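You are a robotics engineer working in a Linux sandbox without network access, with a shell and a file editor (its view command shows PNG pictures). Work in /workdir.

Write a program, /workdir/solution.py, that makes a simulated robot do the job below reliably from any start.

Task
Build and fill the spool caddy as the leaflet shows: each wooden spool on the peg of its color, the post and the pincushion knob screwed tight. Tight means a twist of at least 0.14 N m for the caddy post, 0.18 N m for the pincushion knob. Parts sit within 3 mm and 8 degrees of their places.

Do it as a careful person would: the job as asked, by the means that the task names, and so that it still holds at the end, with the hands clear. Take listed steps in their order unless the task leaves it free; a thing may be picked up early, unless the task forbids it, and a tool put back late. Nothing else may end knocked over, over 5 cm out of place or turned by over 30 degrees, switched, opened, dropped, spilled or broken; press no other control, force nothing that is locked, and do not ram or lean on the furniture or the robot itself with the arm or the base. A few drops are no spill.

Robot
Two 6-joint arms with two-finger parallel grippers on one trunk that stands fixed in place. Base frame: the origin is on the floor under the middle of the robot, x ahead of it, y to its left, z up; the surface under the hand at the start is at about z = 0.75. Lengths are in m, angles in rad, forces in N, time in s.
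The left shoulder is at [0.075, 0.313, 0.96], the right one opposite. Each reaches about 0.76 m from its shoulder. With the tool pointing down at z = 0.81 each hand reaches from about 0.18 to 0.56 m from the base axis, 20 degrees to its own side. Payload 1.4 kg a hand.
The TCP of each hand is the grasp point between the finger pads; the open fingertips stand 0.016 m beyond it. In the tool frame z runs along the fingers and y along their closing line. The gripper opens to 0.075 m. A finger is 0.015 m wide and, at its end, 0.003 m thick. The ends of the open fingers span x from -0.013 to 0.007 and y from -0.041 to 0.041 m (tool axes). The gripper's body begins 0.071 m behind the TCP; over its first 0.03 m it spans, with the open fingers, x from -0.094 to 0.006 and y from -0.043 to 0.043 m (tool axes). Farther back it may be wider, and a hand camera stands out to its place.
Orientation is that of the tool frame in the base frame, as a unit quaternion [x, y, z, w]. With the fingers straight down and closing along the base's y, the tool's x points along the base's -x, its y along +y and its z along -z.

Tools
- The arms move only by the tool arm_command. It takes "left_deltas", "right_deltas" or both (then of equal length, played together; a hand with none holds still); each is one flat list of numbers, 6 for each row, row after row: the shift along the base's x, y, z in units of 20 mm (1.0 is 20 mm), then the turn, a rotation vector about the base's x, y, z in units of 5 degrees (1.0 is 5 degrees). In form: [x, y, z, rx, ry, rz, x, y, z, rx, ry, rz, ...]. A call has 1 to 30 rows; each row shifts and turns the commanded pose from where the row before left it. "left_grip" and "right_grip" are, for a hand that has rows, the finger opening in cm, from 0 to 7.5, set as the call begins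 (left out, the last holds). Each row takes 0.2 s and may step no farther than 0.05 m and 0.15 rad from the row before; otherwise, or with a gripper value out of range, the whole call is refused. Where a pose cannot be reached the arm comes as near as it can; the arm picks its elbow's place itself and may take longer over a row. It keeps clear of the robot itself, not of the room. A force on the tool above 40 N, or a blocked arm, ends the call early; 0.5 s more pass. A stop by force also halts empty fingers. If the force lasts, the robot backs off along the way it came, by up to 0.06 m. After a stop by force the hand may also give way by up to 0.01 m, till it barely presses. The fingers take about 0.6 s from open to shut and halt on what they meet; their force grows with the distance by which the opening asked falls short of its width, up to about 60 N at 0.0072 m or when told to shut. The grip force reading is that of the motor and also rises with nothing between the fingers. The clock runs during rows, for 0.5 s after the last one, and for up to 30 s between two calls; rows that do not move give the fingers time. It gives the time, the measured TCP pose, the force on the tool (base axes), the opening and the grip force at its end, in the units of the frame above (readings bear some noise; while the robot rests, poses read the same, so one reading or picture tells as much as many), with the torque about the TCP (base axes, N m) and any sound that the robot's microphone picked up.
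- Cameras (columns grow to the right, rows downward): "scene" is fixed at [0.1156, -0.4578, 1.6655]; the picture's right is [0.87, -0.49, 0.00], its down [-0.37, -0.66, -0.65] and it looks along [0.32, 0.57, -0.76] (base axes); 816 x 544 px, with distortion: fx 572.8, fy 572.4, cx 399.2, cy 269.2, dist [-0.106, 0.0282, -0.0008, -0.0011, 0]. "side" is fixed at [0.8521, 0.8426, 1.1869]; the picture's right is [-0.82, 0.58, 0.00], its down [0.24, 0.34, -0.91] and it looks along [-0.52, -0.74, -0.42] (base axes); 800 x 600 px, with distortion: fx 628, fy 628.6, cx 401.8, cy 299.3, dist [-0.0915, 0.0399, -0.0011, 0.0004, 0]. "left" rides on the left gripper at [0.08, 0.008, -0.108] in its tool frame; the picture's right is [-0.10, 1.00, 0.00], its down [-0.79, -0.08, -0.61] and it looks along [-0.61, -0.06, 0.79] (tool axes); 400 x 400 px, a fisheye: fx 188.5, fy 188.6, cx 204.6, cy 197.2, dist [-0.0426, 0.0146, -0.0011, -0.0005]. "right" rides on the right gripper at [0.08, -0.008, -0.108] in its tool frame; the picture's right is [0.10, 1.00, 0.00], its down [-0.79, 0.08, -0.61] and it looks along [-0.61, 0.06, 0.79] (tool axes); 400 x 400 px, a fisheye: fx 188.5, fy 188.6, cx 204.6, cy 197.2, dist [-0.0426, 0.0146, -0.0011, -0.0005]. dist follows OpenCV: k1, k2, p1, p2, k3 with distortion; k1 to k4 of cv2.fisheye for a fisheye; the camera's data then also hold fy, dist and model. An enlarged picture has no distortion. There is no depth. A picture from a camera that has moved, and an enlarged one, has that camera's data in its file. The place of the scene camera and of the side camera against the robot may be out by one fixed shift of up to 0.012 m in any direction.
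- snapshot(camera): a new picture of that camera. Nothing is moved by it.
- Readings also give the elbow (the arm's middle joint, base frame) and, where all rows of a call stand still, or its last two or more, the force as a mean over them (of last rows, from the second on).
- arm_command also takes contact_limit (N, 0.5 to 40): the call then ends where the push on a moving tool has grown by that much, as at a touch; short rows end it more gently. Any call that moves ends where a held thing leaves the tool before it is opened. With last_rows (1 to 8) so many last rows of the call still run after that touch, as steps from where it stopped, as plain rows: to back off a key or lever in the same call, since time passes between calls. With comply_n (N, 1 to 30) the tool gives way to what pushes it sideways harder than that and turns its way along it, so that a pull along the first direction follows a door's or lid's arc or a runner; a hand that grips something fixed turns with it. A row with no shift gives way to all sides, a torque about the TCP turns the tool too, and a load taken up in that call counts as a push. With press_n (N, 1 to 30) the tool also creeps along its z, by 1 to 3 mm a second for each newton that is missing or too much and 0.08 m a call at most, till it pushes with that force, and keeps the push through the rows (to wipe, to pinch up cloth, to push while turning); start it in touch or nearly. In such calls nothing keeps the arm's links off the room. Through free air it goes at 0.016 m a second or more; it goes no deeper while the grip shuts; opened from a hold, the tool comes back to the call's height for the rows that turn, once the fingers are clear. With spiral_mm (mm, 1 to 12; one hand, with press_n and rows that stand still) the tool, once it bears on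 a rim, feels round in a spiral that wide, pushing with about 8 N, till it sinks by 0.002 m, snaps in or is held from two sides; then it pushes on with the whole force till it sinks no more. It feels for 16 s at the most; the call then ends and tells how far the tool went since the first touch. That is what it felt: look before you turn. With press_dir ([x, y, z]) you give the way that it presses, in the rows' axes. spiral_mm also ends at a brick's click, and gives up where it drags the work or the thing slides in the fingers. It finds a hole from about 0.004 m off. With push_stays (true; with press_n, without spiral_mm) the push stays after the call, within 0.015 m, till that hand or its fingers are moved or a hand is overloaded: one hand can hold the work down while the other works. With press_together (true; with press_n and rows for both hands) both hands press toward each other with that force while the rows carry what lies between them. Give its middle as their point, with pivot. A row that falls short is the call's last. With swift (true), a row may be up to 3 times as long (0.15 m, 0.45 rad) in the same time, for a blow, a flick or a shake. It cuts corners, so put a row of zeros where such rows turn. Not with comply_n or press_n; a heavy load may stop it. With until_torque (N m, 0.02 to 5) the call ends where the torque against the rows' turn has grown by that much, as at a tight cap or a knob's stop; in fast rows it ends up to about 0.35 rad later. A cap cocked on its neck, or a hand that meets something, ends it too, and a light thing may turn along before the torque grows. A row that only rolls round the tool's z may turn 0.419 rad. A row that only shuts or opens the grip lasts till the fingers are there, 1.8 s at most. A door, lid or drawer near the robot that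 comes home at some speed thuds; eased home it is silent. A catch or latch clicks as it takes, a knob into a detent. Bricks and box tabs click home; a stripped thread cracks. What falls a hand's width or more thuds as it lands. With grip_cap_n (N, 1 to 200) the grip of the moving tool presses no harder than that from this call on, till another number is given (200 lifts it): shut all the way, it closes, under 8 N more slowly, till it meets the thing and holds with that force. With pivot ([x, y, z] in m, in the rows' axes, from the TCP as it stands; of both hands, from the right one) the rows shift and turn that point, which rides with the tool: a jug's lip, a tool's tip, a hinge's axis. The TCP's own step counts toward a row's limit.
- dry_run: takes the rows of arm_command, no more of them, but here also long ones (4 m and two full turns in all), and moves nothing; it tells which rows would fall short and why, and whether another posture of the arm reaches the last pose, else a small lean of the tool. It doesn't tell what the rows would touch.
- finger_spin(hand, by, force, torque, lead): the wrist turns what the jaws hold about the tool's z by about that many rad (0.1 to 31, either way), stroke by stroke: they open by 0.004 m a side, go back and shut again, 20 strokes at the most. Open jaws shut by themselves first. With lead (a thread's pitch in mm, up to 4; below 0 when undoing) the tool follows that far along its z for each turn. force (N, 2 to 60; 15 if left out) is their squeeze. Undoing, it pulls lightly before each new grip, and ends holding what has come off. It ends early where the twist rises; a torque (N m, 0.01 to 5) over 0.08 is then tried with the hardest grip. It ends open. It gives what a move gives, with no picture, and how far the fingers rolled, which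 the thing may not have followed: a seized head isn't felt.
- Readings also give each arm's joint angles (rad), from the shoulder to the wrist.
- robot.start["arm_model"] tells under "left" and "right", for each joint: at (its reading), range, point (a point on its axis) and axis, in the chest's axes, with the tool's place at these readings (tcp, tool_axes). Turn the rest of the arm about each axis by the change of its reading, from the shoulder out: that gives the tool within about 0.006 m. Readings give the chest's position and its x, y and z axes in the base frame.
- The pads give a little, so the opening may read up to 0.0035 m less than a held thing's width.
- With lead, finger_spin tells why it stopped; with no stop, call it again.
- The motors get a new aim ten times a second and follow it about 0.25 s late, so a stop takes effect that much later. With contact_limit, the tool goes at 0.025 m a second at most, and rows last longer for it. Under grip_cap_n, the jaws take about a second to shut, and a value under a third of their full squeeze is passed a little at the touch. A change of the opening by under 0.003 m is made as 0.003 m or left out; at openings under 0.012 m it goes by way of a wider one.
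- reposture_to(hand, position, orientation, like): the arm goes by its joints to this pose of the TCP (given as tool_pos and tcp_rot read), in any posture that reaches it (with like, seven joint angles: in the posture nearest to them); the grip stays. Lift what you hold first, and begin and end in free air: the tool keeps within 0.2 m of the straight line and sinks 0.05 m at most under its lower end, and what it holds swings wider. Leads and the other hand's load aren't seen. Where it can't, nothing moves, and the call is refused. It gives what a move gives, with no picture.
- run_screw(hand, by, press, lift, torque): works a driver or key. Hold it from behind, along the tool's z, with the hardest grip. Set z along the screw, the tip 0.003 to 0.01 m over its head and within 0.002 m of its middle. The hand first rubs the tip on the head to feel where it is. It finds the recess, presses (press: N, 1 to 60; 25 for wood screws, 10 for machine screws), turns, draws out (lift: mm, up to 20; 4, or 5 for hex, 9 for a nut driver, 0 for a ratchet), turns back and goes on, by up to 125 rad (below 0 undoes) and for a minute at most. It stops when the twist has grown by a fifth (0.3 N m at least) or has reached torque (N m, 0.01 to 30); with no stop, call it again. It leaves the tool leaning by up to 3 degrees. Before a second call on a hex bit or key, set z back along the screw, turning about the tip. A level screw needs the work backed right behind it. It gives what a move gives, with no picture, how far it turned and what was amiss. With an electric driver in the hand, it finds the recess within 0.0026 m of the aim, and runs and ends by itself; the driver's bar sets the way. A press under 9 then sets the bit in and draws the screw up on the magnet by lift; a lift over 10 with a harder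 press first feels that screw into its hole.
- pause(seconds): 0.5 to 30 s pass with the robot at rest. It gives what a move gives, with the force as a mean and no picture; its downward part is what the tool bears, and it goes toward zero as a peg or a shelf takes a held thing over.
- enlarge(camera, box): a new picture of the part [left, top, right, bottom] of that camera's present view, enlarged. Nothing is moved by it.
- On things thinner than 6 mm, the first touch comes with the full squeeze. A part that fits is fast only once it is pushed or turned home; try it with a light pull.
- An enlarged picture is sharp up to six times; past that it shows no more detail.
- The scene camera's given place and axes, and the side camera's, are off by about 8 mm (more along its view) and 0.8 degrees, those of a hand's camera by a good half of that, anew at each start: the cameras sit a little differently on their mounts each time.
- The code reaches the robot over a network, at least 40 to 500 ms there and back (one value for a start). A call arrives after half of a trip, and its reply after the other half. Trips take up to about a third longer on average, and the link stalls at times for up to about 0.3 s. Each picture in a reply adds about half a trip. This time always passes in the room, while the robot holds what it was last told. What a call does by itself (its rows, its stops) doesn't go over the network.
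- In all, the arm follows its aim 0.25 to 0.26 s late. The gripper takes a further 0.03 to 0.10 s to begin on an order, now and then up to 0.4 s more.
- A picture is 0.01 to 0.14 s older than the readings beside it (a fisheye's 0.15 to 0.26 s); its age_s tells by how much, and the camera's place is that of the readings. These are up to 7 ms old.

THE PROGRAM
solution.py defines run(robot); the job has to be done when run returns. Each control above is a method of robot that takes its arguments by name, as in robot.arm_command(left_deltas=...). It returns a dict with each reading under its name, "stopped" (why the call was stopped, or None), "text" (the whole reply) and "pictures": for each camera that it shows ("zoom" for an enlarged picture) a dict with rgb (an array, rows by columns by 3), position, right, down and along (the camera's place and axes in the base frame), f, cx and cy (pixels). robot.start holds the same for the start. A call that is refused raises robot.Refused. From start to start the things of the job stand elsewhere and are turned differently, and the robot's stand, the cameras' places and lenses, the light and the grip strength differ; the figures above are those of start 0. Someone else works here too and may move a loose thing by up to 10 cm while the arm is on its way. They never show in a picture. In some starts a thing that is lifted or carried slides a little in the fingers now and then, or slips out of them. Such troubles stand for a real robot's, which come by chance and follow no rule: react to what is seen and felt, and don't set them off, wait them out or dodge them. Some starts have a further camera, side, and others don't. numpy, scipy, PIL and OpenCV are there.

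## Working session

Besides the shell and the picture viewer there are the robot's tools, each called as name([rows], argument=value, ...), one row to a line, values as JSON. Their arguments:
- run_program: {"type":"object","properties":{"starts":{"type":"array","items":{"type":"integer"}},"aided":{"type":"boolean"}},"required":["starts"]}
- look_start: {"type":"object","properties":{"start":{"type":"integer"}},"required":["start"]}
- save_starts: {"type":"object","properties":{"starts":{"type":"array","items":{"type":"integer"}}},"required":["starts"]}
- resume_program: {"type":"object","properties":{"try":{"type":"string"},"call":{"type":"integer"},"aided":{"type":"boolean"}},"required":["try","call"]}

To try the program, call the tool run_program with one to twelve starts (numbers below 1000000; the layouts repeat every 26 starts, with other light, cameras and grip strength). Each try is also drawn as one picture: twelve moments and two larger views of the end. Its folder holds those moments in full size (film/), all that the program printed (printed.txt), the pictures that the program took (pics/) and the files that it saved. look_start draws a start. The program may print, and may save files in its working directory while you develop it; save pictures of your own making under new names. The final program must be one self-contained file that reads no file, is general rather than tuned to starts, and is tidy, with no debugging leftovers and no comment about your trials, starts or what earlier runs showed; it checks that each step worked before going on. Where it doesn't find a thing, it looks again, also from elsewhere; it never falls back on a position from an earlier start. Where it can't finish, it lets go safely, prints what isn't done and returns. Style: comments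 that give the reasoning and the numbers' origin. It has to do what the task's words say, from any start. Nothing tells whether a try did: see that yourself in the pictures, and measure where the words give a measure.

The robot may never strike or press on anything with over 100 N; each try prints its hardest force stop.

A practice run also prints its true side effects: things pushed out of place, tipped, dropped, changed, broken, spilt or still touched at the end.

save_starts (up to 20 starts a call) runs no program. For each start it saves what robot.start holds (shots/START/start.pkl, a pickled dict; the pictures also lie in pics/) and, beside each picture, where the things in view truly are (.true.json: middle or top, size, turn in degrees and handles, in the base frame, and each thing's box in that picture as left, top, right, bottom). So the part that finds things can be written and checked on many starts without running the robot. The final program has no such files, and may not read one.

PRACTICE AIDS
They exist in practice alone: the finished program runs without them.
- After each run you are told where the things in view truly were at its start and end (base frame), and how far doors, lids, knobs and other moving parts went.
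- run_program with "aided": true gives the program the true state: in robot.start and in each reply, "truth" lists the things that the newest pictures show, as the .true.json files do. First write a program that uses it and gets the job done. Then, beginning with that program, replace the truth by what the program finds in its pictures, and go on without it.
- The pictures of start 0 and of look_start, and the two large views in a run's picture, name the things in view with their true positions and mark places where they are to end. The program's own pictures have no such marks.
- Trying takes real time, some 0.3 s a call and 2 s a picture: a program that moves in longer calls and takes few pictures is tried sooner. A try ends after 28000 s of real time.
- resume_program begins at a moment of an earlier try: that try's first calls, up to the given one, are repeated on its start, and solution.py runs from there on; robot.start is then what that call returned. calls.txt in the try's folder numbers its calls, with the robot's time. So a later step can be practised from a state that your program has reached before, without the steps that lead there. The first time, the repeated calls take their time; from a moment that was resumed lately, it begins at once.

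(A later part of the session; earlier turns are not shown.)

```bash
cd /workdir; cat src/55_world.py src/60_planning.py
```

```text
# ---------------------------------------------------------------------------------------------
# What is known about the table and the things on it.
# ---------------------------------------------------------------------------------------------

@dataclass(eq=False)
class Seat:
    """Where a part belongs on its host: the pose there, and how far up the peg reaches from that."""
    host: 'Thing'
    T: np.ndarray
    peg: float
    leeway: float = 0.0     # how far outward of it whole moves aim, so as not to brush what stands inward

    @property
    def pose(self):
        return self.host.T @ self.T

    @property
    def aside(self):
        return self.leeway * unit((self.pose - self.host.T)[:3, 3] * [1, 1, 0])


@dataclass(eq=False)
class Thing:
    kind: Kind
    seats: list = ()            # the seats that it may take
    T: np.ndarray = None        # None while it is not known where it is
    seat: Seat = None           # the seat that it has taken
    thread: float = 0.0         # how high a threaded part rests until it is screwed down
    press: float = 0.0          # the push (N) under which it is tightened
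    tight: bool = False

    @property
    def middle(self):
        return self.kind.shape.middle(self.T)

    @property
    def done(self):
        return self.seat is not None and (self.tight or not self.thread)


def distances(points, solid):
    """Signed distances to a cylinder (pose, (radius, half height)) or a box (pose, three half sides)."""
    T, half = solid
    local = np.abs((points - T[:3, 3]) @ T[:3, :3])
    if len(half) == 2:
        local = np.stack([np.hypot(local[..., 0], local[..., 1]), local[..., 2]], -1)
    return length(np.maximum(local - half, 0)) + np.minimum((local - half).max(-1), 0)


def gaps(poses, balls, solids, within):
    """For each pose of a body made of balls, its gap to each solid; within for those that are farther."""
    clusters = balls.reshape(-1, 8, 4)
    middles = clusters[..., :3].mean(1)
    reach = (length(clusters[..., :3] - middles[:, None]) + clusters[..., 3]).max(1)
    middles = carry(poses, middles)
    found = np.full((len(poses), len(solids)), within)
    for k, solid in enumerate(solids):
        i, j = np.nonzero(distances(middles, solid) - reach < within)
        if len(i):
            np.minimum.at(found[:, k], i, (distances(carry(poses[i], clusters[j, :, :3]), solid) - clusters[j, :, 3]).min(1))
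    return found


def clearances(arm, tools, balls, solids, within):
    """The same for an arm at these tool poses: its forearm, its wrist, and the balls that ride with the tool."""
    frames = links(joints_for(tools, arm.mount), arm.mount)
    return np.min([gaps(*body, solids, within) for body in ((frames[2], FOREARM_BALLS), (frames[3], WRIST_BALLS), (tools, balls))], 0)


def solids_of(kind, T):
    return [(T @ shift(x, y, (low + high) / 2), (r, (high - low) / 2)) for x, y, r, low, high in np.array(kind.bulk) * MM]


def balls_of(kind, T):
    """A part as rings of balls, in the frame that T is given in."""
    bulk = np.array(kind.bulk) * MM
    piece, level, around = grid(np.arange(len(bulk)), [0, 0.5, 1], np.arange(8) * np.pi / 4)
    x, y, r, low, high = bulk[piece].T
    return np.c_[carry(T, np.c_[x + 0.9 * r * np.cos(around), y + 0.9 * r * np.sin(around), low + level * (high - low)]), 0.1 * r]


class World:
    def __init__(self):
        self.base = base = Thing(BASE_KIND)
        # The base slips on the table at about 0.2 N m, and 0.055 N m later for each newton on it. Turned
        # until it slips under these pushes, either thread gets about 0.35 N m, twice what is asked.
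        self.post = Thing(POST_KIND, [Seat(base, shift(z=0.02), 0.0138)], thread=0.003, press=3.0)
        self.tier = tier = Thing(TIER_KIND, [Seat(base, shift(z=0.0997), 0.0299)])
        self.knob = Thing(KNOB_KIND, [Seat(tier, shift(z=0.0177), 0.0122)], thread=0.006, press=2.0)
        spools = [Thing(SPOOL_KINDS[colour], [Seat(base, shift(*PEGS[colour] * MM, 0.0201), 0.0293)])
                  for colour in ('green', 'yellow', 'orange', 'red', 'white', 'purple', 'blue')]
        # A bobbin on its pin is 6 mm from the knob, and a whole move may stray by as much.
        pins = [Seat(tier, shift(*pin * MM, 0.0068), 0.014, leeway=0.005) for pin in PINS]
        # In the order of the leaflet's steps.
        self.parts = [self.post, *spools, tier, self.knob, *[Thing(BOBBIN_KIND, pins[:3]) for _ in range(3)], Thing(THIMBLE_KIND, pins[3:])]
        self.boards, self.leaflet = [], None

    def things(self, *without):
        return [thing for thing in (self.base, *self.parts) if thing.T is not None and thing not in without]

    def shapes(self, *without):
        return [(thing.kind.shape, thing.T) for thing in self.things(*without)]

    def missing(self, kind):
        """A part of this kind whose place is not known, or None."""
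        return next((part for part in self.parts if part.kind is kind and part.T is None), None)

    def loose(self, near, radius):
        """The parts not yet seated that are within radius of near, nearest first."""
        parts = sorted((part for part in self.parts if part.T is not None and not part.seat), key=lambda part: length(part.middle - near))
        return [part for part in parts if length(part.middle - near) < radius]

    def in_line(self, kind, point, eye):
        """Whether a known part of this kind lies on the line of sight to point, and so is what shows there."""
        return any(length(np.cross(thing.middle - eye, unit(point - eye))) < 1.5 * kind.shape.radius
                   for thing in self.things() if thing.kind is kind)

    def built(self, host):
        """The shape of the base or the tier with all that is seated on it."""
        return Shape(*[body for part in self.riding(host) for body in part.kind.shape.moved(*(inverse(host.T) @ part.T)[:3, 3] / MM)])

    def free_seats(self, part):
        return [seat for seat in part.seats if not any(other.seat is seat for other in self.parts)]

    def ready_for(self, part):
        """Whether what the part rests on is in place."""
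        below = self.post if part is self.tier else part.seats[0].host
        return below is self.base or below.done

    def riding(self, host):
        """The host and all that is seated on it."""
        return [host] + [rider for part in self.parts if part.seat and part.seat.host is host for rider in self.riding(part)]

    def follow(self, host, T):
        """Takes in that the base or the tier is now at T; the tier turns on its own, but shifts with the base."""
        move, spin = pose(position=(T - host.T)[:3, 3] * [1, 1, 0]), about(host.T[:3, 3], turn(2, yaw_of(T) - yaw_of(host.T)))
        for thing in self.riding(self.base):
            thing.T = move @ (spin if thing in self.riding(host) else np.eye(4)) @ thing.T

    def ground(self, points):
        """Height of the table, board or base under these points."""
        heights = np.full(points.shape[:-1], TABLE)
        for board, half in self.boards:
            heights[np.abs((points - board[:3, 3]) @ board[:3, :2]).max(-1) < half] = TABLE + BOARD_HEIGHT
        heights[length((points - self.base.T[:3, 3])[..., :2]) < 0.084] = TABLE + 0.02
        return heights

    def solids(self, *without):
        """All that a hand has to miss. Tops count 1 mm low, since a fingertip may graze them."""
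        solids = [(shift(z=TABLE - 0.501), (2.0, 2.0, 0.5)),
                  (shift(z=TABLE), (0.15, 0.5, 0.24)),      # the beam that the arms stand on
                  (shift(y=1.2), (2.0, 0.5, 2.0)), (shift(y=-1.2), (2.0, 0.5, 2.0))]        # furniture beside the table
        solids += [(shift(0.06, y, TABLE), (0.15, 0.105)) for y in (-0.3, 0.3)]        # the robot keeps its hands this far from its shoulders
        for board, half in self.boards:
            solids.append((board, (half, half, BOARD_HEIGHT - MM)))
            # The pins are too small to be told from afar, so all four sides are taken to have them.
            solids += [(board @ turn(2, side * np.pi / 2) @ pin, (0.003, 0.006)) for side in range(4) for pin in BOARD_PINS if half > 0.1]
        if self.leaflet is not None:
            solids.append((self.leaflet @ SHEET @ shift(z=-0.01), SHEET_HALF + [0.002, 0.002, 0.011]))
            solids.append((self.leaflet @ SHEET @ shift(z=-0.1), (0.15, 0.16, 0.1)))        # its props
        return solids + [solid for thing in self.things(*without) for solid in solids_of(thing.kind, thing.T)]

    def settled(self, kind, T, eye):
        """A part's measured pose, put right by what is known: it stands straight and on the ground."""
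        shape, axis = kind.shape, T[:3, 2] * (-1 if kind.either_end and T[2, 2] < 0 else 1)
        tilt, middle = np.arccos(np.clip(axis[2], -1, 1)), shape.middle(T)
        T = shape.placed(middle, yaw_of(T)) if tilt < 7 * DEG else shape.placed(middle, heading_of(axis), tilt)
        rims, (distance, height) = carry(T, shape.rims), (length(eye - middle), (eye - middle)[2])
        # One picture tells the distance to about 1 % from close by and 4 % from a metre off, and a camera's
        # height is known to 1.5 mm. Each gives way in its measure.
        unsure = (0.006 + 0.03 * distance) * height
        share = unsure ** 2 / (unsure ** 2 + (1.5 * MM) ** 2)
        for ground in self.ground(rims), self.ground(middle):
            above = (rims[:, 2] - ground).min()
            if abs(above) < 3 * MM + 0.04 * height:
                along = lowered(pose(position=middle), eye, above)[:3, 3] - middle
                return pose(position=share * along - (1 - share) * above * UP) @ T
        return T


# ---------------------------------------------------------------------------------------------
# Planning: many hand poses are tried in thought, and the least strained and cramped one is taken.
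# Costs are in points: about 1 for a plain move, above 4 for an awkward one, inf for none.
# ---------------------------------------------------------------------------------------------

HOVER = 0.045       # the hand looks from this high above a grasp: the fingertips clear a spool's top
LET_GO = 0.009      # how much wider than a part the fingers open to leave it
HEADINGS = np.arange(0, 360, 10) * DEG

# How the hand may lean at a grip point, and the cost of each. The flatter it lies, the farther it reaches, but
# the less its pads pass a part's middle: 5 mm at 60 degrees. A shorter grip squirts the part out, so it aims deeper.
PITCHES = np.r_[np.arange(-45, 46, 5), np.arange(48, 67, 2)] * DEG
LEANS = shift(x=1.5 * MM * (PITCHES > 44 * DEG)) @ tool_facing(0, PITCHES) @ inverse(PAD)
LEAN_COSTS = 3 * np.maximum(PITCHES - 50 * DEG, 0)


@dataclass
class Grasp:
    arm: Arm
    tool: np.ndarray
    held: np.ndarray        # the part's pose in the tool frame
    width: float
    opening: float
    cost: float

    @property
    def foot(self):
        """Where the held part's foot is now, going by the readings."""
        return (self.arm.tool @ self.held)[:3, 3]


@dataclass
class Step:
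    """Carry a part to goal, which is a seat's pose or a free spot; or first turn the caddy clockwise by spin."""
    part: Thing
    grasp: Grasp
    goal: np.ndarray
    cost: float
    seat: Seat = None
    spin: float = 0.0


def ways_to_take(kind, T):
    """Families of grasps with level fingers: (tools, the part's poses once gripped, widths, costs, girth)."""
    shape, middle, tilt, leaning = kind.shape, kind.shape.middle(T), tilt_of(T), heading_of(T[:3, 2])
    heights, widths, costs = np.array(kind.grips).T * [[MM], [MM], [1]]
    girth, grips, leans = kind.girth * MM, np.arange(len(heights)), np.arange(len(LEANS))
    if tilt < 15 * DEG:
        grip, heading, lean = grid(grips, HEADINGS, leans)
        turned = shape.placed(middle, heading)
        yield (turned @ shift(z=heights[grip]) @ LEANS[lean], T if kind is TIER_KIND else turned,
               widths[grip], costs[grip] + LEAN_COSTS[lean], girth)
        return
    flat = abs(tilt - np.pi / 2) < 12 * DEG
    grip, end, back, lean = grid(grips, [0, 1][:1 + kind.either_end], [0, np.pi], leans)
    lying = shape.placed(middle, leaning + np.pi * end, np.where(end, np.pi - tilt, tilt))
    points = (lying @ shift(z=heights[grip]))[:, :3, 3]
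    # A part may be taken askew: it swings into line as the fingers close. One that leans on something may topple then.
    for skew in np.array([0, -15, 15, -30, 30, -45, 45]) * DEG:
        yield (pose(position=points) @ turn(2, leaning + back + skew) @ LEANS[lean], about(points, turn(2, skew)) @ lying, widths[grip],
               costs[grip] + LEAN_COSTS[lean] + (3 if flat else 6) * abs(skew), girth / np.cos(skew) + min(shape.height, 0.03) * abs(np.tan(skew)))
    if flat and kind.either_end:
        # It may also be taken by its two ends.
        side, skew, lean = grid([-np.pi / 2, np.pi / 2], np.array([0, -15, 15]) * DEG, leans)
        yield (pose(position=middle + 0.002 * UP) @ turn(2, leaning + side + skew) @ LEANS[lean], about(middle, turn(2, skew)) @ T,
               shape.height + 0 * side, 0.5 + LEAN_COSTS[lean] + 3 * abs(skew), shape.height + 0.2 * girth)


class Planner:
    def __init__(self, world, arms):
        self.world, self.arms = world, arms
        self.dice, self.whim = np.random.default_rng(0), 0.0        # after a failure, whim brings other grasps up
        self.barred = []        # tool poses at which a grasp has failed
        self.slack = 0.0        # the hand's balls are generous; where nothing else works they may overlap things by this much

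    def solids(self, arm, *without):
        """The world's solids and the other hand, at home; the robot keeps its hands well apart."""
        other = next(other for other in self.arms if other is not arm)
        return self.world.solids(*without) + [(other.true(other.home) @ shift(-0.02, 0, -0.11), (0.13, 0.15))]

    def strain(self, arm, tools):
        """Cost of the postures. Near a joint's end or with a twisted wrist the arm is least exact."""
        costs = np.full(len(tools), np.inf)
        near = np.nonzero(arm.margin(joints_for(tools, arm.mount)) > -0.15)[0]
        q = arm.solve(tools[near])
        margin = np.minimum(arm.margin(q), arm.margin(arm.solve(shift(z=HOVER) @ tools[near])))
        costs[near] = np.where(margin > 0.02, 1.5 * np.clip(1 - margin / 0.25, 0, 1) ** 2 + np.abs(q[:, 4:]) @ [0.4, 0.15], np.inf)
        return costs

    def cramp(self, arm, tools, opening, solids, own=(), slack=0.0):
        """Cost of coming straight down to these poses: each solid nearer than 9 mm counts; own only bar the way."""
        rises = np.array([0, 0.012, 0.026, HOVER])
        poses = (shift(z=rises)[:, None] @ tools).reshape(-1, 4, 4)
        gap = clearances(arm, poses, hand_balls(opening), [*own, *solids], 9 * MM).reshape(len(rises), len(tools), -1).min(0)
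        ground = np.array([len(half) == 3 and T[2, 2] > 0.99 for T, half in solids])
        costs = (1 - gap[:, len(own):] / (9 * MM)) ** 2 @ np.where(ground, 0.3, 2.5)
< truncated lines 279-299 >
...ols))
                for failed in self.barred:
                    costs += 2.0 * ((length((tools - failed)[:, :3, 3]) < 0.02) & (length((tools - failed)[:, :3, 2]) < 25 * DEG))
                able = np.nonzero(costs < np.inf)[0]
                if not len(able):
                    continue
                # The fingers flare toward the palm, where they could catch a neighbour as they shut.
                shut = gaps(tools[able], finger_balls(widths.min()), [solid for solid in solids if len(solid[1]) == 2], MM).min(1)
                costs[able] += np.where(shut + self.slack > 0, 0, np.inf)
                costs[able] += 0.5 * self.blindness(arm, shift(z=HOVER) @ tools[able], part.kind.shape.middle(T), solids)
                # The hand comes down within 2 mm; less room than 7 mm a side is a last resort.
                for room, dislike in ((0.014, 0.0), (0.007, 1.5)):
                    opening = min(girth + room, WIDEST)
                    for i, cost in zip(able, costs[able] + dislike + self.cramp(arm, tools[able], opening, solids, own)):
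                        key = arm, np.round(helds[i] * 300).astype(int).tobytes()
                        if cost < (best[key].cost if key in best else np.inf):
                            best[key] = Grasp(arm, tools[i], helds[i], widths[i], opening, cost)
        return list(best.values())

    def adjusted(self, part, grasp, before):
        """The grasp, planned for the part at before, moved along to where it now is; None if that will not do."""
        if part.T is None:
            return None
        arm, middle, axis = grasp.arm, part.kind.shape.middle(before), part.T[:3, 2]
        axis = -axis if part.kind.either_end and axis @ before[:3, 2] < 0 else axis
        swing = (wrap(yaw_of(part.T) - yaw_of(before), np.pi / 2) if part.kind is TIER_KIND
                 else heading_of(axis) - heading_of(before[:3, 2]) if tilt_of(before) > 15 * DEG else 0.0)
        tools = (pose(position=part.middle) @ turn(2, swing) @ pose(position=-middle) @ grasp.tool)[None]
        cost = self.strain(arm, tools) + self.cramp(arm, tools, grasp.opening, self.solids(arm, part), solids_of(part.kind, part.T), MM)
        alike = length(part.middle - middle) < 0.012 and axis @ before[:3, 2] > np.cos(10 * DEG)
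        return replace(grasp, tool=tools[0], cost=0.0) if alike and cost[0] < grasp.cost + 1.5 else None

    def carrying(self, part, grasps, goal, seat=None, yaws=HEADINGS, slack=0.0):
        """The best step that sets the part down at goal, turned about the vertical by one of yaws; or None."""
        yaws = np.arange(4) * np.pi / 2 if seat and part.kind is TIER_KIND else np.array(yaws)
        goals, best = about(part.kind.shape.middle(goal), turn(2, yaws)) @ goal, None
        for arm in self.arms:
            own = [grasp for grasp in grasps if grasp.arm is arm]
            if not own:
                continue
            which, yaw = grid(np.arange(len(own)), np.arange(len(yaws)))
            tools = goals[yaw] @ inverse(np.array([grasp.held for grasp in own]))[which]
            costs = self.strain(arm, tools) + np.array([grasp.cost for grasp in own])[which] + self.whim * self.dice.random(len(tools))
            if seat:
                # At a pitch near 40 degrees the camera has the best view of part and peg; past 52 it sees the host edge on.
                pitch = np.arctan2(-tools[:, 2, 0], -tools[:, 2, 2])
                costs += 1.2 * np.abs(pitch - 40 * DEG) + 8 * np.maximum(pitch - 52 * DEG, 0)
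                # A nearly straight arm cannot be jogged finely toward or away from its shoulder.
                costs += 6 * np.clip(1 - (arm.solve(tools)[:, 2] - JOINT_LOW[2]) / 0.4, 0, 1) ** 2
            solids, order = self.solids(arm, part), np.argsort(costs)
            for batch in np.array_split(order, len(order) // 100 + 1):
                batch = batch[costs[batch] < (best.cost if best else np.inf)]
                if not len(batch):
                    break
                opening = max(own[k].width for k in which[batch]) + LET_GO
                totals = costs[batch] + self.cramp(arm, tools[batch], opening, solids, slack=slack)
                if seat:
                    lift = (seat.peg + 0.004) * UP
                    totals += self.blindness(arm, pose(position=lift) @ tools[batch], goal[:3, 3] + lift, solids)
                if totals.min() < (best.cost if best else np.inf):
                    i = batch[totals.argmin()]
                    best = Step(part, own[which[i]], goals[yaw[i]], totals.min(), seat)
        return best

    def seating(self, part, grasps, limit):
        """The step that seats the part for less than limit, if need be after a turn of the caddy; or None."""
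        world = self.world
        base, seats = world.base.T, world.free_seats(part)
        turnable = world.post.tight and length(seats[0].T[:2, 3]) > 0 and grasps
        for spin in np.arange(0, 360 if turnable else 1, 45) * DEG:
            world.follow(world.base, base @ turn(2, -spin))
            steps = [self.carrying(part, grasps, seat.pose, seat) for seat in seats]
            world.follow(world.base, base)
            step = min(filter(None, steps), key=lambda step: step.cost, default=None)
            if step and step.cost < limit:
                step.spin = spin
                return step
        return None

    def spots(self, part, heading=0.0, tilt=0.0):
        """Poses at which a part turned like this can rest on flat, free ground, nearest to the base first."""
        world, shape = self.world, part.kind.shape
        points = np.stack(grid(np.arange(0.24, 0.7, 0.04), np.arange(-0.48, 0.6, 0.04), [TABLE]), -1)
        points = points[np.argsort(length(points - world.base.T[:3, 3]))]
        body = carry(shape.placed(np.zeros(3), heading, tilt), shape.rims)
        outlines = points[:, None] + body * [1, 1, 0] + 0.008 * unit(body * [1, 1, 0])
        ground = world.ground(outlines)
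        room = np.min([distances(outlines + 0.024 * UP, solid).min(1) for solid in world.solids(part) if len(solid[1]) == 2], 0)
        # The leaflet stands about 0.45 m from the front edge of a table of 1.2 by 0.75 m, square to it and in its middle.
        back, aside, _ = np.moveaxis(carry(inverse(world.leaflet), outlines), -1, 0)
        free = (back > -0.46) & (np.abs(aside) < 0.48) & ((back < -0.02) | (np.abs(aside) > 0.24))
        fit = free.all(1) & (np.ptp(ground, axis=1) == 0) & (room > 0.022)
        points[:, 2] = ground[:, 0] - body[:, 2].min()
        return shape.placed(points[fit], heading, tilt)

    def staging(self, part, grasps, goals, onward, yaws=HEADINGS):
        """The best step to one of the first few resting poses that will do, counting the cost that onward finds from there."""
        steps = filter(None, (self.carrying(part, grasps, goal, yaws=yaws) for goal in goals))
        rated = (replace(step, cost=step.cost + onward(step.goal)) for step in islice(steps, 30))
        return min(islice((step for step in rated if step.cost < np.inf), 5), key=lambda step: step.cost, default=None)

    def seating_cost(self, part, T, limit):
        step = self.seating(part, self.grasps(part, T), limit)
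        return step.cost + step.spin if step else np.inf

    def fetching(self, part, grasps, limit):
        """For a part that lies beyond a grasp that stands it up: the step that lays it down better."""
        def onward(T):
            middle = part.kind.shape.middle(T)
            raising = self.carrying(part, self.grasps(part, T), shift(*middle[:2], self.world.ground(middle)))
            return min(self.seating_cost(part, T, limit), raising.cost + 3 if raising else np.inf)

        goals = np.concatenate([self.spots(part, heading, np.pi / 2) for heading in HEADINGS[::3]])
        # Close to an arm the hand can lean back as well as forward. Chance mixes places and headings.
        away = np.min([length((goals[:, :3, 3] - arm.mount)[:, :2]) for arm in self.arms], 0)
        return self.staging(part, grasps, goals[np.argsort(away + 0.2 * self.dice.random(len(goals)))], onward, [0.0])

    def next_step(self, part, limit):
        """The next step toward the part's seat: straight there, or by way of a spot where it is taken anew."""
        grasps = self.grasps(part, part.T)
        for limit in (limit, 2 * limit, np.inf) if grasps else ():
            good = [grasp for grasp in grasps if grasp.cost < limit]
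            step = (self.seating(part, good, limit)
                    or self.staging(part, good, self.spots(part), lambda T: self.seating_cost(part, T, limit))
                    or tilt_of(part.T) > 15 * DEG and self.fetching(part, good, limit))
            if step:
                return step
        return None

    def aside(self, part, grasps, clear_of):
        """The step that just sets the part down on a free spot away from clear_of, standing if it can; or None."""
        for tilt in 0.0, np.pi / 2:
            goals = self.spots(part, tilt=tilt)
            step = self.staging(part, grasps, goals[length(goals[:, :3, 3] - clear_of) > 0.15], lambda T: 0.0)
            if step:
                return step
        return None

    def clearing(self, part):
        """The step that takes away a loose part which keeps the hand from this one; or None."""
        others = [(other, other.T) for other in self.world.loose(part.middle, 0.22) if other is not part]
        culprit = None
        for other, _ in others[:4]:
            other.T = None
            if self.next_step(part, 8):
                culprit = other
                break
        for other, T in others:
            other.T = T
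        return culprit and self.aside(culprit, self.grasps(culprit, culprit.T), part.middle)

    def stands(self, arm, count):
        """Joint settings, as unlike as can be, from which the hand's camera sees the base; the nearest first."""
        middle = self.world.base.T[:3, 3] + 0.02 * UP
        heading, pitch, distance, high, wide = self.dice.uniform(
            [-100 * DEG, -30 * DEG, 0.26, 0.1, -0.3], [100 * DEG, 45 * DEG, 0.48, 0.5, 0.3], (4000, 5)).T
        cameras = tool_facing(heading_of(middle - arm.mount) + heading, pitch) @ arm.camera
        sight = (cameras[:, :3, :3] @ unit(np.c_[wide, -high, np.ones_like(wide)])[..., None])[..., 0]
        q = arm.solve(pose(cameras[:, :3, :3], middle - distance[:, None] * sight) @ inverse(arm.camera))
        q = q[(arm.margin(q) > 0.05) & (np.abs(q[:, 4:]) < [0.9, 1.5]).all(1)]
        # An arm that is not yet calibrated may be 3 cm off, and parts that are not yet found may stand 12 cm tall.
        tools, solids = arm.true(q), self.solids(arm, self.world.base) + [(shift(z=TABLE), (2.0, 2.0, 0.085))]
        q = q[(clearances(arm, tools, hand_balls(WIDEST), solids, 0.06).min(1) == 0.06) & (self.blindness(arm, tools, middle, solids[:-1]) == 0)]
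        if len(q) < count:
            raise Trouble(f'the {arm.name} hand has no room to look round')
        chosen = [q[np.abs(q - q.mean(0)).sum(1).argmin()]]
        while len(chosen) < count:
            chosen.append(q[length((q[:, None] - chosen) * [2, 1.5, 1.5, 1, 1, 0.5]).min(1).argmax()])
        ordered = [arm.goal]
        while chosen:
            ordered.append(chosen.pop(int(np.abs(chosen - ordered[-1]).max(1).argmin())))
        return ordered[1:]

    def turning(self, part):
        """The best grasp for turning a seated part clockwise, and how far one stroke from it can go."""
        kind, best = part.kind, (np.inf, None, 0.0)
        for arm in self.arms:
            for (height, width, cost), pitch in product(np.array(kind.grips) * [MM, MM, 1], np.arange(30, 56, 5) * DEG):
                tools = pose(position=part.T[:3, 3] + height * UP) @ tool_facing(HEADINGS, pitch) @ inverse(PAD)
                costs = self.strain(arm, tools) + cost
                able, opening = costs < np.inf, kind.girth * MM + 0.018
                if able.any():
                    costs[able] += self.cramp(arm, tools[able], opening, self.solids(arm, part), solids_of(kind, part.T))
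                for count in range(3, 12):
                    strokes = np.array([np.roll(costs, k) for k in range(count + 1)])
                    # Long strokes save time; the thickest grip passes on the most torque.
                    totals = strokes.max(0) + 22 / count - 300 * width
                    i = totals.argmin()
                    if totals[i] < best[0]:
                        best = totals[i], Grasp(arm, tools[i], inverse(tools[i]) @ part.T, width, opening, totals[i]), count * 10 * DEG
        if best[1] is None:
            raise Trouble(f'no hand can turn the {kind.name}')
        return best[1:]

    def route(self, arm, T, load=None, floor=None):
        """Goals that take the hand, and its load (part, pose in the hand), up, across and down to T."""
        balls = np.r_[hand_balls(arm.opening), finger_balls(arm.grip)]
        solids = self.solids(arm, *load[:1]) if load else self.solids(arm)
        if load:
            balls = np.r_[balls, balls_of(load[0].kind, load[1])]
        if floor:
            solids.append((shift(z=floor - 0.5), (2.0, 2.0, 0.5)))
        ends, best = np.array([arm.true(arm.goal), T]), (np.inf, None)
        for hump, rise, pull in product([0, 0.2, 0.4], [0, 0.03, 0.06, 0.1, 0.15, 0.22], [0, 0.06, 0.15]):
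            detour = 4 * (rise + pull) + 3 * hump
            if detour > best[0]:
                continue
            # Both ends are raised above the lower one's level, and drawn in toward the shoulder.
            lifts = np.maximum(ends[:, 2, 3].min() + rise - ends[:, 2, 3], 0)
            tops = pose(position=lifts[:, None] * UP - pull * unit((ends[:, :3, 3] - arm.mount) * [1, 1, 0])) @ ends
            up, down = arm.line(tops[0], 0.12), arm.line(T, 0.12, tops[1])
            # In between, the shoulder may lift by hump (rad), which asks nothing of a wrist that is at its end.
            across = arm.sweep(arm.solve(tops[1]), up[-1])
            across[:, 1] -= hump * np.sin(np.linspace(0, np.pi, len(across) + 1)[1:])
            goals = np.r_[up, across, down]
            if arm.margin(goals).min() < min(arm.margin(arm.goal), 0) - 0.03:
                continue
            # The arm trails and cuts corners by up to 15 mm. Only at the very ends is it as exact as planned.
            poses = arm.true(np.linspace(np.r_[[arm.goal], goals[:-1]], goals, 3, axis=1)[:, 1:].reshape(-1, 6))
            wanted = np.minimum(0.6 * length(between(poses[:, None], ends) * np.repeat([1, 0.1], 3)).min(1) - 2 * MM, 0.025)
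            short = np.maximum(wanted[:, None] - clearances(arm, poses, balls, solids, 0.025), 0).max(0)
            cost = ((short / 0.012) ** 2).sum() + detour
            if cost < best[0]:
                best = cost, goals, short.max()
        if best[1] is None or best[2] > 0.025:
            raise Trouble(f'the {arm.name} hand has no clear way')
        return best[1]
```

```bash
cd /workdir; cat src/65_lookout.py src/45_calibration.py
```

```text
# ---------------------------------------------------------------------------------------------
# Keeping the world up to date: the first survey, searching, and checking on what is known.
# ---------------------------------------------------------------------------------------------

# The parts are laid out within 0.46 m of the base and may be moved by 0.1 m; what looks like one farther
# off is other people's. The table within the arms' reach is searched in patches, each enlarged on its own.
SCATTER = 0.58
PATCHES, PATCH_HALF = np.stack(grid([0.33, 0.63], [0.0, -0.3, 0.3, -0.58, 0.58], [TABLE]), -1), 0.18


class Lookout:
    def __init__(self, rig, world, planner):
        self.rig, self.world, self.planner = rig, world, planner
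        self.mirages = []       # (kind, place) of sightings that did not hold up from close by

    def go(self, arm, q, load=None, grip=None, floor=None):
        """Brings the arm exactly to the joints q by a clear way."""
        arm.grip = arm.grip if grip is None else grip
        self.rig.arrive(arm, q, self.planner.route(arm, arm.true(q + LEAD_IN), load, floor), grip=grip)

    def park(self, *arms, floor=None):
        for arm in arms:
            if np.abs(arm.goal - arm.home).max() > 0.02:
                self.rig.move(arm, self.planner.route(arm, arm.true(arm.home), floor=floor))

    def screened(self, view, point):
        """The view with the leaflet masked, if that stands between the camera and this point."""
        leaflet = self.world.leaflet
        if leaflet is not None and carry(inverse(leaflet @ SHEET), np.array([view.eye, point]))[:, 2].prod() < 0:
            view.cover(carry(leaflet @ SHEET, SQUARE * (SHEET_HALF + [0.008, 0.008, 0])))
        return view

    def look(self, name, points):
        return self.screened(self.rig.look(name, points), points.mean(0))

    def in_sight(self, name, points, others=()):
        """The share of these points that a camera would show, told without taking a picture."""
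        view = self.screened(self.rig.masked(name, self.rig.lenses[name], points.mean(0)), points.mean(0))
        return (view.shows(view.project(points)) & ~in_front(view.eye, points, others)).mean()

    # The first survey.

    def survey(self):
        rig, world = self.rig, self.world
        for arm in rig.arms:
            rig.regain(arm)
        self.park(*rig.arms)
        self.spot_base()
        self.overview()
        rough = world.base.T
        sightings = [self.watch_base(arm) for arm in rig.arms]
        for name in rig.fixed:
            view, fit = self.sight_base(name)
            if fit and length(view.project(carry(fit.T, BASE.rims)) - view.project(carry(rough, BASE.rims))).mean() > 2 * MM * view.scale(rough[:3, 3]):
                raise Trouble('the base was moved while the arms took their bearings from it')
        world.base.T = on_table(calibrate(rig.arms, sightings, rough))
        rig.fixed = {name: world.base.T @ inverse(rough) @ T for name, T in rig.fixed.items()}
        self.overview()
        self.search()

    def sight_base(self, name, radius=0.07):
        base = self.world.base.T[:3, 3]
        view = self.look(name, ball(base, BASE.radius + radius / 2))
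        return view, find_base(view, base, radius)

    def spot_base(self):
        """Finds the base roughly, anywhere on the table."""
        middle = np.array([0.5, 0.0, TABLE])
        for name in self.rig.cameras:
            self.world.base.T = ring_of_colours(self.rig.look(name, ball(middle, 0.42)), middle, 0.42, TABLE + 0.02)
            if self.world.base.T is not None:
                view, fit = self.sight_base(name)
                if fit:
                    self.world.base.T = on_table(lowered(fit.T, view.eye, fit.T[2, 3] - TABLE))
                    return
        raise Trouble('the caddy base is not to be seen')

    def overview(self):
        """Sets the cameras right by the base, and finds the leaflet and the boards."""
        world, base, views = self.world, self.world.base.T, []
        world.leaflet = None
        for name in self.rig.cameras:
            _, fit = self.sight_base(name)
            if fit:
                views.append(self.rig.look(name, ball(base[:3, 3] + 0.05 * UP, 0.42)))
                views[-1].T = base @ inverse(fit.T) @ views[-1].T
                if name in self.rig.fixed:
                    self.rig.fixed[name] = views[-1].T
        world.leaflet = find_leaflet(views, base) if views else None
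        if world.leaflet is None:
            raise Trouble('the leaflet, which the arms have to miss, is not to be made out')
        for view in views:
            view.cover(carry(world.leaflet, LEAFLET.outlines[0]))
        world.boards = find_boards(views, base)

    def watch_base(self, arm):
        """Sightings of the base from nine stands; on the way the camera is shown the fingers."""
        sightings, fingers = [], []
        stands = [q + arm.offset for q in self.planner.stands(arm, 9)]
        for i, q in enumerate(islice(stands, 14)):
            self.go(arm, arm.within(q - arm.offset), grip={1: 0.06, 3: 0.02, 5: 0.04}.get(i, WIDEST), floor=TABLE + 0.115)
            if arm.grip < WIDEST:
                points = np.vstack([*both_fingers(FINGER + 0.004 * UP, arm.opening + 0.024), ball(0.017 * UP, 0.022)])
                view = View(self.rig.enlarge(arm.name, arm.camera_read, points), arm.camera_read)
                fingers.append((view, Outline(*both_fingers(FINGER, arm.opening))))
            view, fit = self.sight_base(arm.name, 0.07 if sightings else 0.14)
            if not fit:
                stands.append(q)        # to be tried again at the end
                continue
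            # Beyond the picture's own doubt the joints scatter by about half a millimetre.
            spread = np.linalg.inv(fit.information) + np.linalg.inv(doubt(0.5 * MM, 0.002))
            sightings.append((arm.now, inverse(view.T) @ fit.T, np.linalg.cholesky(np.linalg.inv(spread)).T))
            # The wrist's readings are degrees off. Taking that out at once keeps the base in the next pictures.
            arm.offset[3:] += np.linalg.solve(arm.motion(arm.now, view.eye)[3:, 3:].T, between(fit.T, self.world.base.T)[3:])
        self.park(arm, floor=TABLE + 0.115)
        if len(sightings) < 6:
            raise Trouble(f'the {arm.name} camera does not see the base')
        place_camera(arm, fingers)
        return sightings

    # Loose parts.

    def search(self, names=None, thorough=False):
        """Looks for all parts whose place is not known; a thorough search begins with the top of the caddy."""
        world, doubtful = self.world, []
        tops = ((world.base, 0.02), (world.base, 0.06), (world.tier, 0.007)) if thorough else ()
        patches = [(host, host.T[:3, 3] + top * UP, host.kind.shape.radius) for host, top in tops if host.T is not None]
        patches += [(None, centre, PATCH_HALF) for centre in PATCHES]
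        for name in names or self.rig.cameras:
            kinds, tried = dict.fromkeys(part.kind for part in world.parts if part.T is None), []
            found = [sighting for patch in patches if kinds for sighting in self.scan(name, kinds, *patch)]
            for _, kind, place, host in sorted(found, key=lambda sighting: (sighting[3] is None, -sighting[0])):
                eye = self.rig.camera(name)[:3, 3]
                known = in_front(eye, lowered(pose(position=place), eye, 0.017)[None, :3, 3], world.shapes(host))[0]
                if known or not world.missing(kind) or any(other is kind and length(spot - place) < 0.015 for other, spot in tried):
                    continue
                tried.append((kind, place))
                view = self.look(name, ball(place, 1.4 * kind.shape.span + 0.02))
                fit = recognise(view, kind, place, 0.012 + 0.4 * kind.shape.span, world.shapes())
                if fit and not world.in_line(kind, kind.shape.middle(fit.T), view.eye):
                    # A fit to a scrap of a part, or to a few pixels, proves little.
                    shown = self.in_sight(name, carry(fit.T, kind.shape.rims), world.shapes())
                    rating, T = fit.support * min(1, shown / 0.7, fit.seen / 35) - kind.support, world.settled(kind, fit.T, view.eye)
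                    if rating > SURE:
                        world.missing(kind).T = T
                    else:
                        doubtful.append((rating, kind, T))
        # Weak fits count only where no camera has found anything better.
        for rating, kind, T in sorted(doubtful, key=lambda sighting: -sighting[0]):
            middle = kind.shape.middle(T)
            mirage = any(other is kind and length(spot - middle) < 0.03 for other, spot in self.mirages)
            if rating > -0.1 and world.missing(kind) and not mirage and not world.loose(middle, 0.015):
                world.missing(kind).T = T

    def forget(self, part):
        """Takes in that a part is not where it seemed to be."""
        self.mirages.append((part.kind, part.middle))
        part.T = None

    def scan(self, name, kinds, host, centre, half):
        """Sightings on one patch of the table, or of a host's top: (clearness, kind, place, host)."""
        points = centre + half * np.stack(grid([-1, 0, 1], [-1, 0, 1], [0]), -1)
        if self.in_sight(name, points) < 0.2:
            return []
        view = self.look(name, points)
        # The leaflet's pictures would pass for parts; but real ones may lean on its lowest 5 cm.
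        view.cover(carry(self.world.leaflet @ SHEET @ shift(x=0.025), SHEET_CORNERS * [5 / 6, 1, 1]))
        for thing in self.world.things(host):
            if thing.middle[2] > centre[2]:
                view.cover(carry(thing.T, thing.kind.shape.rims))
        return [(clearness, kind, place, host) for kind in kinds for clearness, place in sightings(view, kind, centre, half)
                if length(place - self.world.base.middle) < SCATTER and place[0] > 0.17
                and min(length((place - arm.mount)[:2]) for arm in self.rig.arms) < REACH]

    def hunt(self, part):
        """Searches till the part is found: from home, then from stands all round the base."""
        self.park(*self.rig.arms)
        self.search(thorough=True)
        for arm in self.rig.arms:
            for q in self.planner.stands(arm, 4) if part.T is None else ():
                if part.T is None:
                    self.go(arm, q, floor=TABLE + 0.115)
                    self.search([arm.name], thorough=True)
            self.park(arm)
        if part.T is None:
            self.mirages.clear()
            raise Trouble(f'the {part.kind.name} is not to be found')

    def confirm(self, part, names):
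        """Measures a part anew with the first of these cameras that shows it. False if it has gone."""
        kind, others, missed = part.kind, self.world.shapes(part), False
        for name in names:
            if self.in_sight(name, carry(part.T, kind.shape.rims), others) < 0.6:
                continue
            view = self.look(name, kind.shape.around(part.T, 0.025))
            fit = refit(view, kind, part.T, 0.006 if part.seat else 0.012, others)
            if not part.seat and not (fit and fit.support > kind.support + 0.15):
                # It may be nearer or farther off than was thought, and so of another size in the picture, or have tumbled.
                T, _ = slide(view, kind.shape, part.T, 0.015, others)
                fit = best_fit(fit, refit(view, kind, lowered(T, view.eye, (T - part.T)[2, 3]), 0.006, others),
                               recognise(view, kind, part.middle, 0.025, others))
            if fit:
                # A camera that is far off does not improve on what is known, unless the part has moved.
                T = self.world.settled(kind, fit.T, view.eye)
                if not part.seat and (length(part.middle - view.eye) < 0.35 or length(kind.shape.middle(T) - part.middle) > 0.008):
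                    part.T = T
                return True
            missed = True
        return not missed

    def review(self, parts, names):
        """Checks on these loose parts, which someone may have moved, and looks for any that have gone."""
        gone = [part for part in parts if not self.confirm(part, names)]
        for part in gone:
            self.forget(part)
        if gone:
            self.search()

    # The caddy, and parts on their way to it.

    def locate_caddy(self, names, turned=0.0):
        """Measures the caddy anew; it may have been turned clockwise by up to so much, or moved by someone."""
        world, shape = self.world, self.world.built(self.world.base)
        for radius, yaws in (0.015, np.arange(12, -13 - turned / DEG, -4)), (0.13, np.arange(0, 360, 8)):
            for name in sorted(names, key=lambda name: radius > 0.1 and name not in self.rig.fixed):
                base = world.base.T
                if self.in_sight(name, carry(base, BASE.rims)) < 0.4:
                    continue
                view = self.look(name, np.r_[ball(base[:3, 3], 0.09 + radius), base[None, :3, 3] + shape.height * UP])
                for reach, turns in (radius, yaws), (0.012, np.arange(-6, 7, 3)):
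                    base, _ = max((slide(view, shape, base @ turn(2, yaw * DEG), reach) for yaw in turns), key=lambda trial: trial[1])
                    base = lowered(base, view.eye, base[2, 3] - TABLE)
                fit = Fit([(view, shape)], base, doubt(0.005, (0.012, 0.012, 0.05)))
                if fit.support > 0.4 and coloured(view, shape, fit.T, PEG_COLOURS[:-1]):
                    world.follow(world.base, fit.T)
                    return
        raise Trouble('the caddy is not to be made out')

    def locate_tier(self):
        """Measures how the tier is turned on the post, by its pins and what sits on them."""
        world, tier = self.world, self.world.tier
        shape, others = world.built(tier), world.shapes(*world.riding(tier))
        for name in self.rig.cameras:
            if self.in_sight(name, carry(tier.T, TIER.rims)) > 0.8:
                view = self.look(name, shape.around(tier.T, 0.015))
                T, _ = max((slide(view, shape, tier.T @ turn(2, yaw * DEG), 0.008, others) for yaw in range(-44, 45, 4)), key=lambda trial: trial[1])
                fit = Fit([(view, shape)], T, doubt(0.005, (0.012, 0.012, 0.05)), others)
                if fit.support > TIER_KIND.support and coloured(view, shape, fit.T, ['beech', 'pink', 'brass'], others):
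                    return world.follow(tier, tier.T @ turn(2, yaw_of(fit.T) - yaw_of(tier.T)))

    def still_seated(self, part):
        """Whether a seated part is still there. From afar its edges may be too faint, so its colour has to do."""
        shape, others, missed = part.kind.shape, self.world.shapes(part), False
        for name in self.rig.cameras:
            if self.in_sight(name, carry(part.T, shape.rims), others) > 0.6:
                view = self.look(name, shape.around(part.T, 0.025))
                T, _ = slide(view, shape, part.T, 0.006, others)
                if coloured(view, shape, T, [part.kind.colour], others):
                    return True
                missed |= len(colour_spots(view, shape, T, others).get(part.kind.colour, ())) > 20
        return not missed

    def in_hand(self, arm, part, held):
        """The pose in the tool frame of a part that should be at held."""
        T, others = arm.tool @ held, self.world.shapes(part)
        if arm.holding and in_front(self.rig.camera(arm.name)[:3, 3], carry(T, part.kind.shape.rims), others).mean() > 0.3:
            return held     # something is in the way, so the fingers' word has to do
        fit = arm.holding and refit_held(self.look(arm.name, part.kind.shape.around(T, 0.012)), part.kind, T, arm.tool, others)
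        if not fit:
            raise Trouble(f'the {part.kind.name} is not to be seen in the hand')
        return inverse(arm.tool) @ fit.T

    def gauge(self, arm, part, seat, held=None):
        """The part's pose measured against its host, and its pose in the hand if it is held; None if it is not there.

        Part and host are seen in the same pictures, so the arm's errors drop out. The hand's camera is
        weak on distance; cameras that look from other sides make up for that.
        """
        world, host, kind = self.world, seat.host, part.kind
        shape = TIER_WITH_STUD if host is world.tier else BASE_WITH_POST if world.post.tight else BASE
        others = world.shapes(part, host, world.post if world.post.tight else None)
        T = part.T if held is None else arm.tool @ held
        points = np.r_[kind.shape.around(T, 0.008), ball(seat.pose[:3, 3] + seat.peg * UP, 0.045), ball(host.T[:3, 3], 0.045)]
        view = self.look(arm.name, points)
        T = part.T if held is None else arm.tool @ held
        correction = register(view, shape, host.T, 0.012, others + [(kind.shape, T)])
        if correction is None:
            raise Trouble(f'the {host.kind.name} is not where it was')
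        tool, around = correction @ arm.tool, others + [(shape, host.T)]
        fit = refit(view, kind, part.T, 4 * MM, around, HAND_SHADE) if held is None else refit_held(view, kind, tool @ held, tool, around)
        if not fit:
            return None, None
        sights = [(view, kind.shape)]
        for name in self.rig.cameras_from(arm)[1:]:
            if self.in_sight(name, carry(fit.T, kind.shape.rims), others) > 0.3 and self.in_sight(name, carry(host.T, shape.rims)) > 0.3:
                view = self.look(name, np.r_[points, host.kind.shape.around(host.T, 0.0)])
                if register(view, shape, host.T, 0.008, others + [(kind.shape, fit.T)]) is not None:
                    sights.append((view, kind.shape))
        T = Fit(sights, fit.T, doubt(0.003, 0.06), around, reaches=(4, 3, 2, 2)).T
        relative = inverse(host.T) @ T
        world.follow(host, inverse(correction) @ host.T)
        return host.T @ relative, inverse(tool) @ T


def place_camera(arm, views):
    """Finds the camera's true place on the hand from (view, outline) of the fingers at several openings."""
    guess, _ = slide(*views[-1], np.eye(4), 0.014)
    fit = Fit(views, guess, doubt(0.005, 0.007), reaches=(14, 10, 8, 6, 4, 3, 2, 2))
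    if fit.support < 0.4:
        raise Trouble(f'the {arm.name} fingers are not to be made out')
    arm.camera = inverse(fit.T) @ arm.camera_read


def calibrate(arms, sightings, base):
    """Sets the arms' errors such that all sightings of the base agree, and gives its pose.

    For each arm, a sighting holds its joints, the base's pose from the camera, and a weight.
    """
    sightings = [[np.array(column) for column in zip(*own)] for own in sightings]
    cameras = [arm.camera for arm in arms]
    # Likely sizes of the unknowns, in mm and mrad.
    size = 1e-3 * np.r_[25, 25, 2, 20, np.tile(np.r_[     # the base: x, y, z, yaw; then for each arm:
        12, 15, 12, 50, 40, 60,             # offsets
        0, 0.4, 0.7, 1.5, 4, 1,             # sag, for each N m
        0.3, 0.3, 0.3, 5, 5, 5,             # the camera's place, beyond what the fingers showed
        8, 4, 4, 5, 8, 0], 2)]              # the arm's stand, which leans back by about 20 mrad

    def adopt(x):
        x = x * size
        for arm, own, camera in zip(arms, x[4:].reshape(2, 4, 6), cameras):
            arm.offset, arm.sag = own[0], USUAL_SAG + own[1]
            arm.camera = inverse(nudged(np.eye(4), own[2])) @ camera
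            arm.askew = nudged(pose(position=arm.mount) @ turn(1, -0.02), own[3]) @ pose(position=-arm.mount)
        return shift(*(base[:3, 3] + x[:3])) @ turn(2, yaw_of(base) + x[3])

    def misfit(x):
        T = adopt(x)
        errors = [(weight @ between(arm.true(q) @ arm.camera @ seen, T)[..., None]).ravel()
                  for arm, (q, seen, weight) in zip(arms, sightings)]
        return np.concatenate(errors + [x])

    rough = least_squares(misfit, np.zeros(len(size))).x
    return adopt(least_squares(misfit, rough, loss='soft_l1', f_scale=2.0).x)
```

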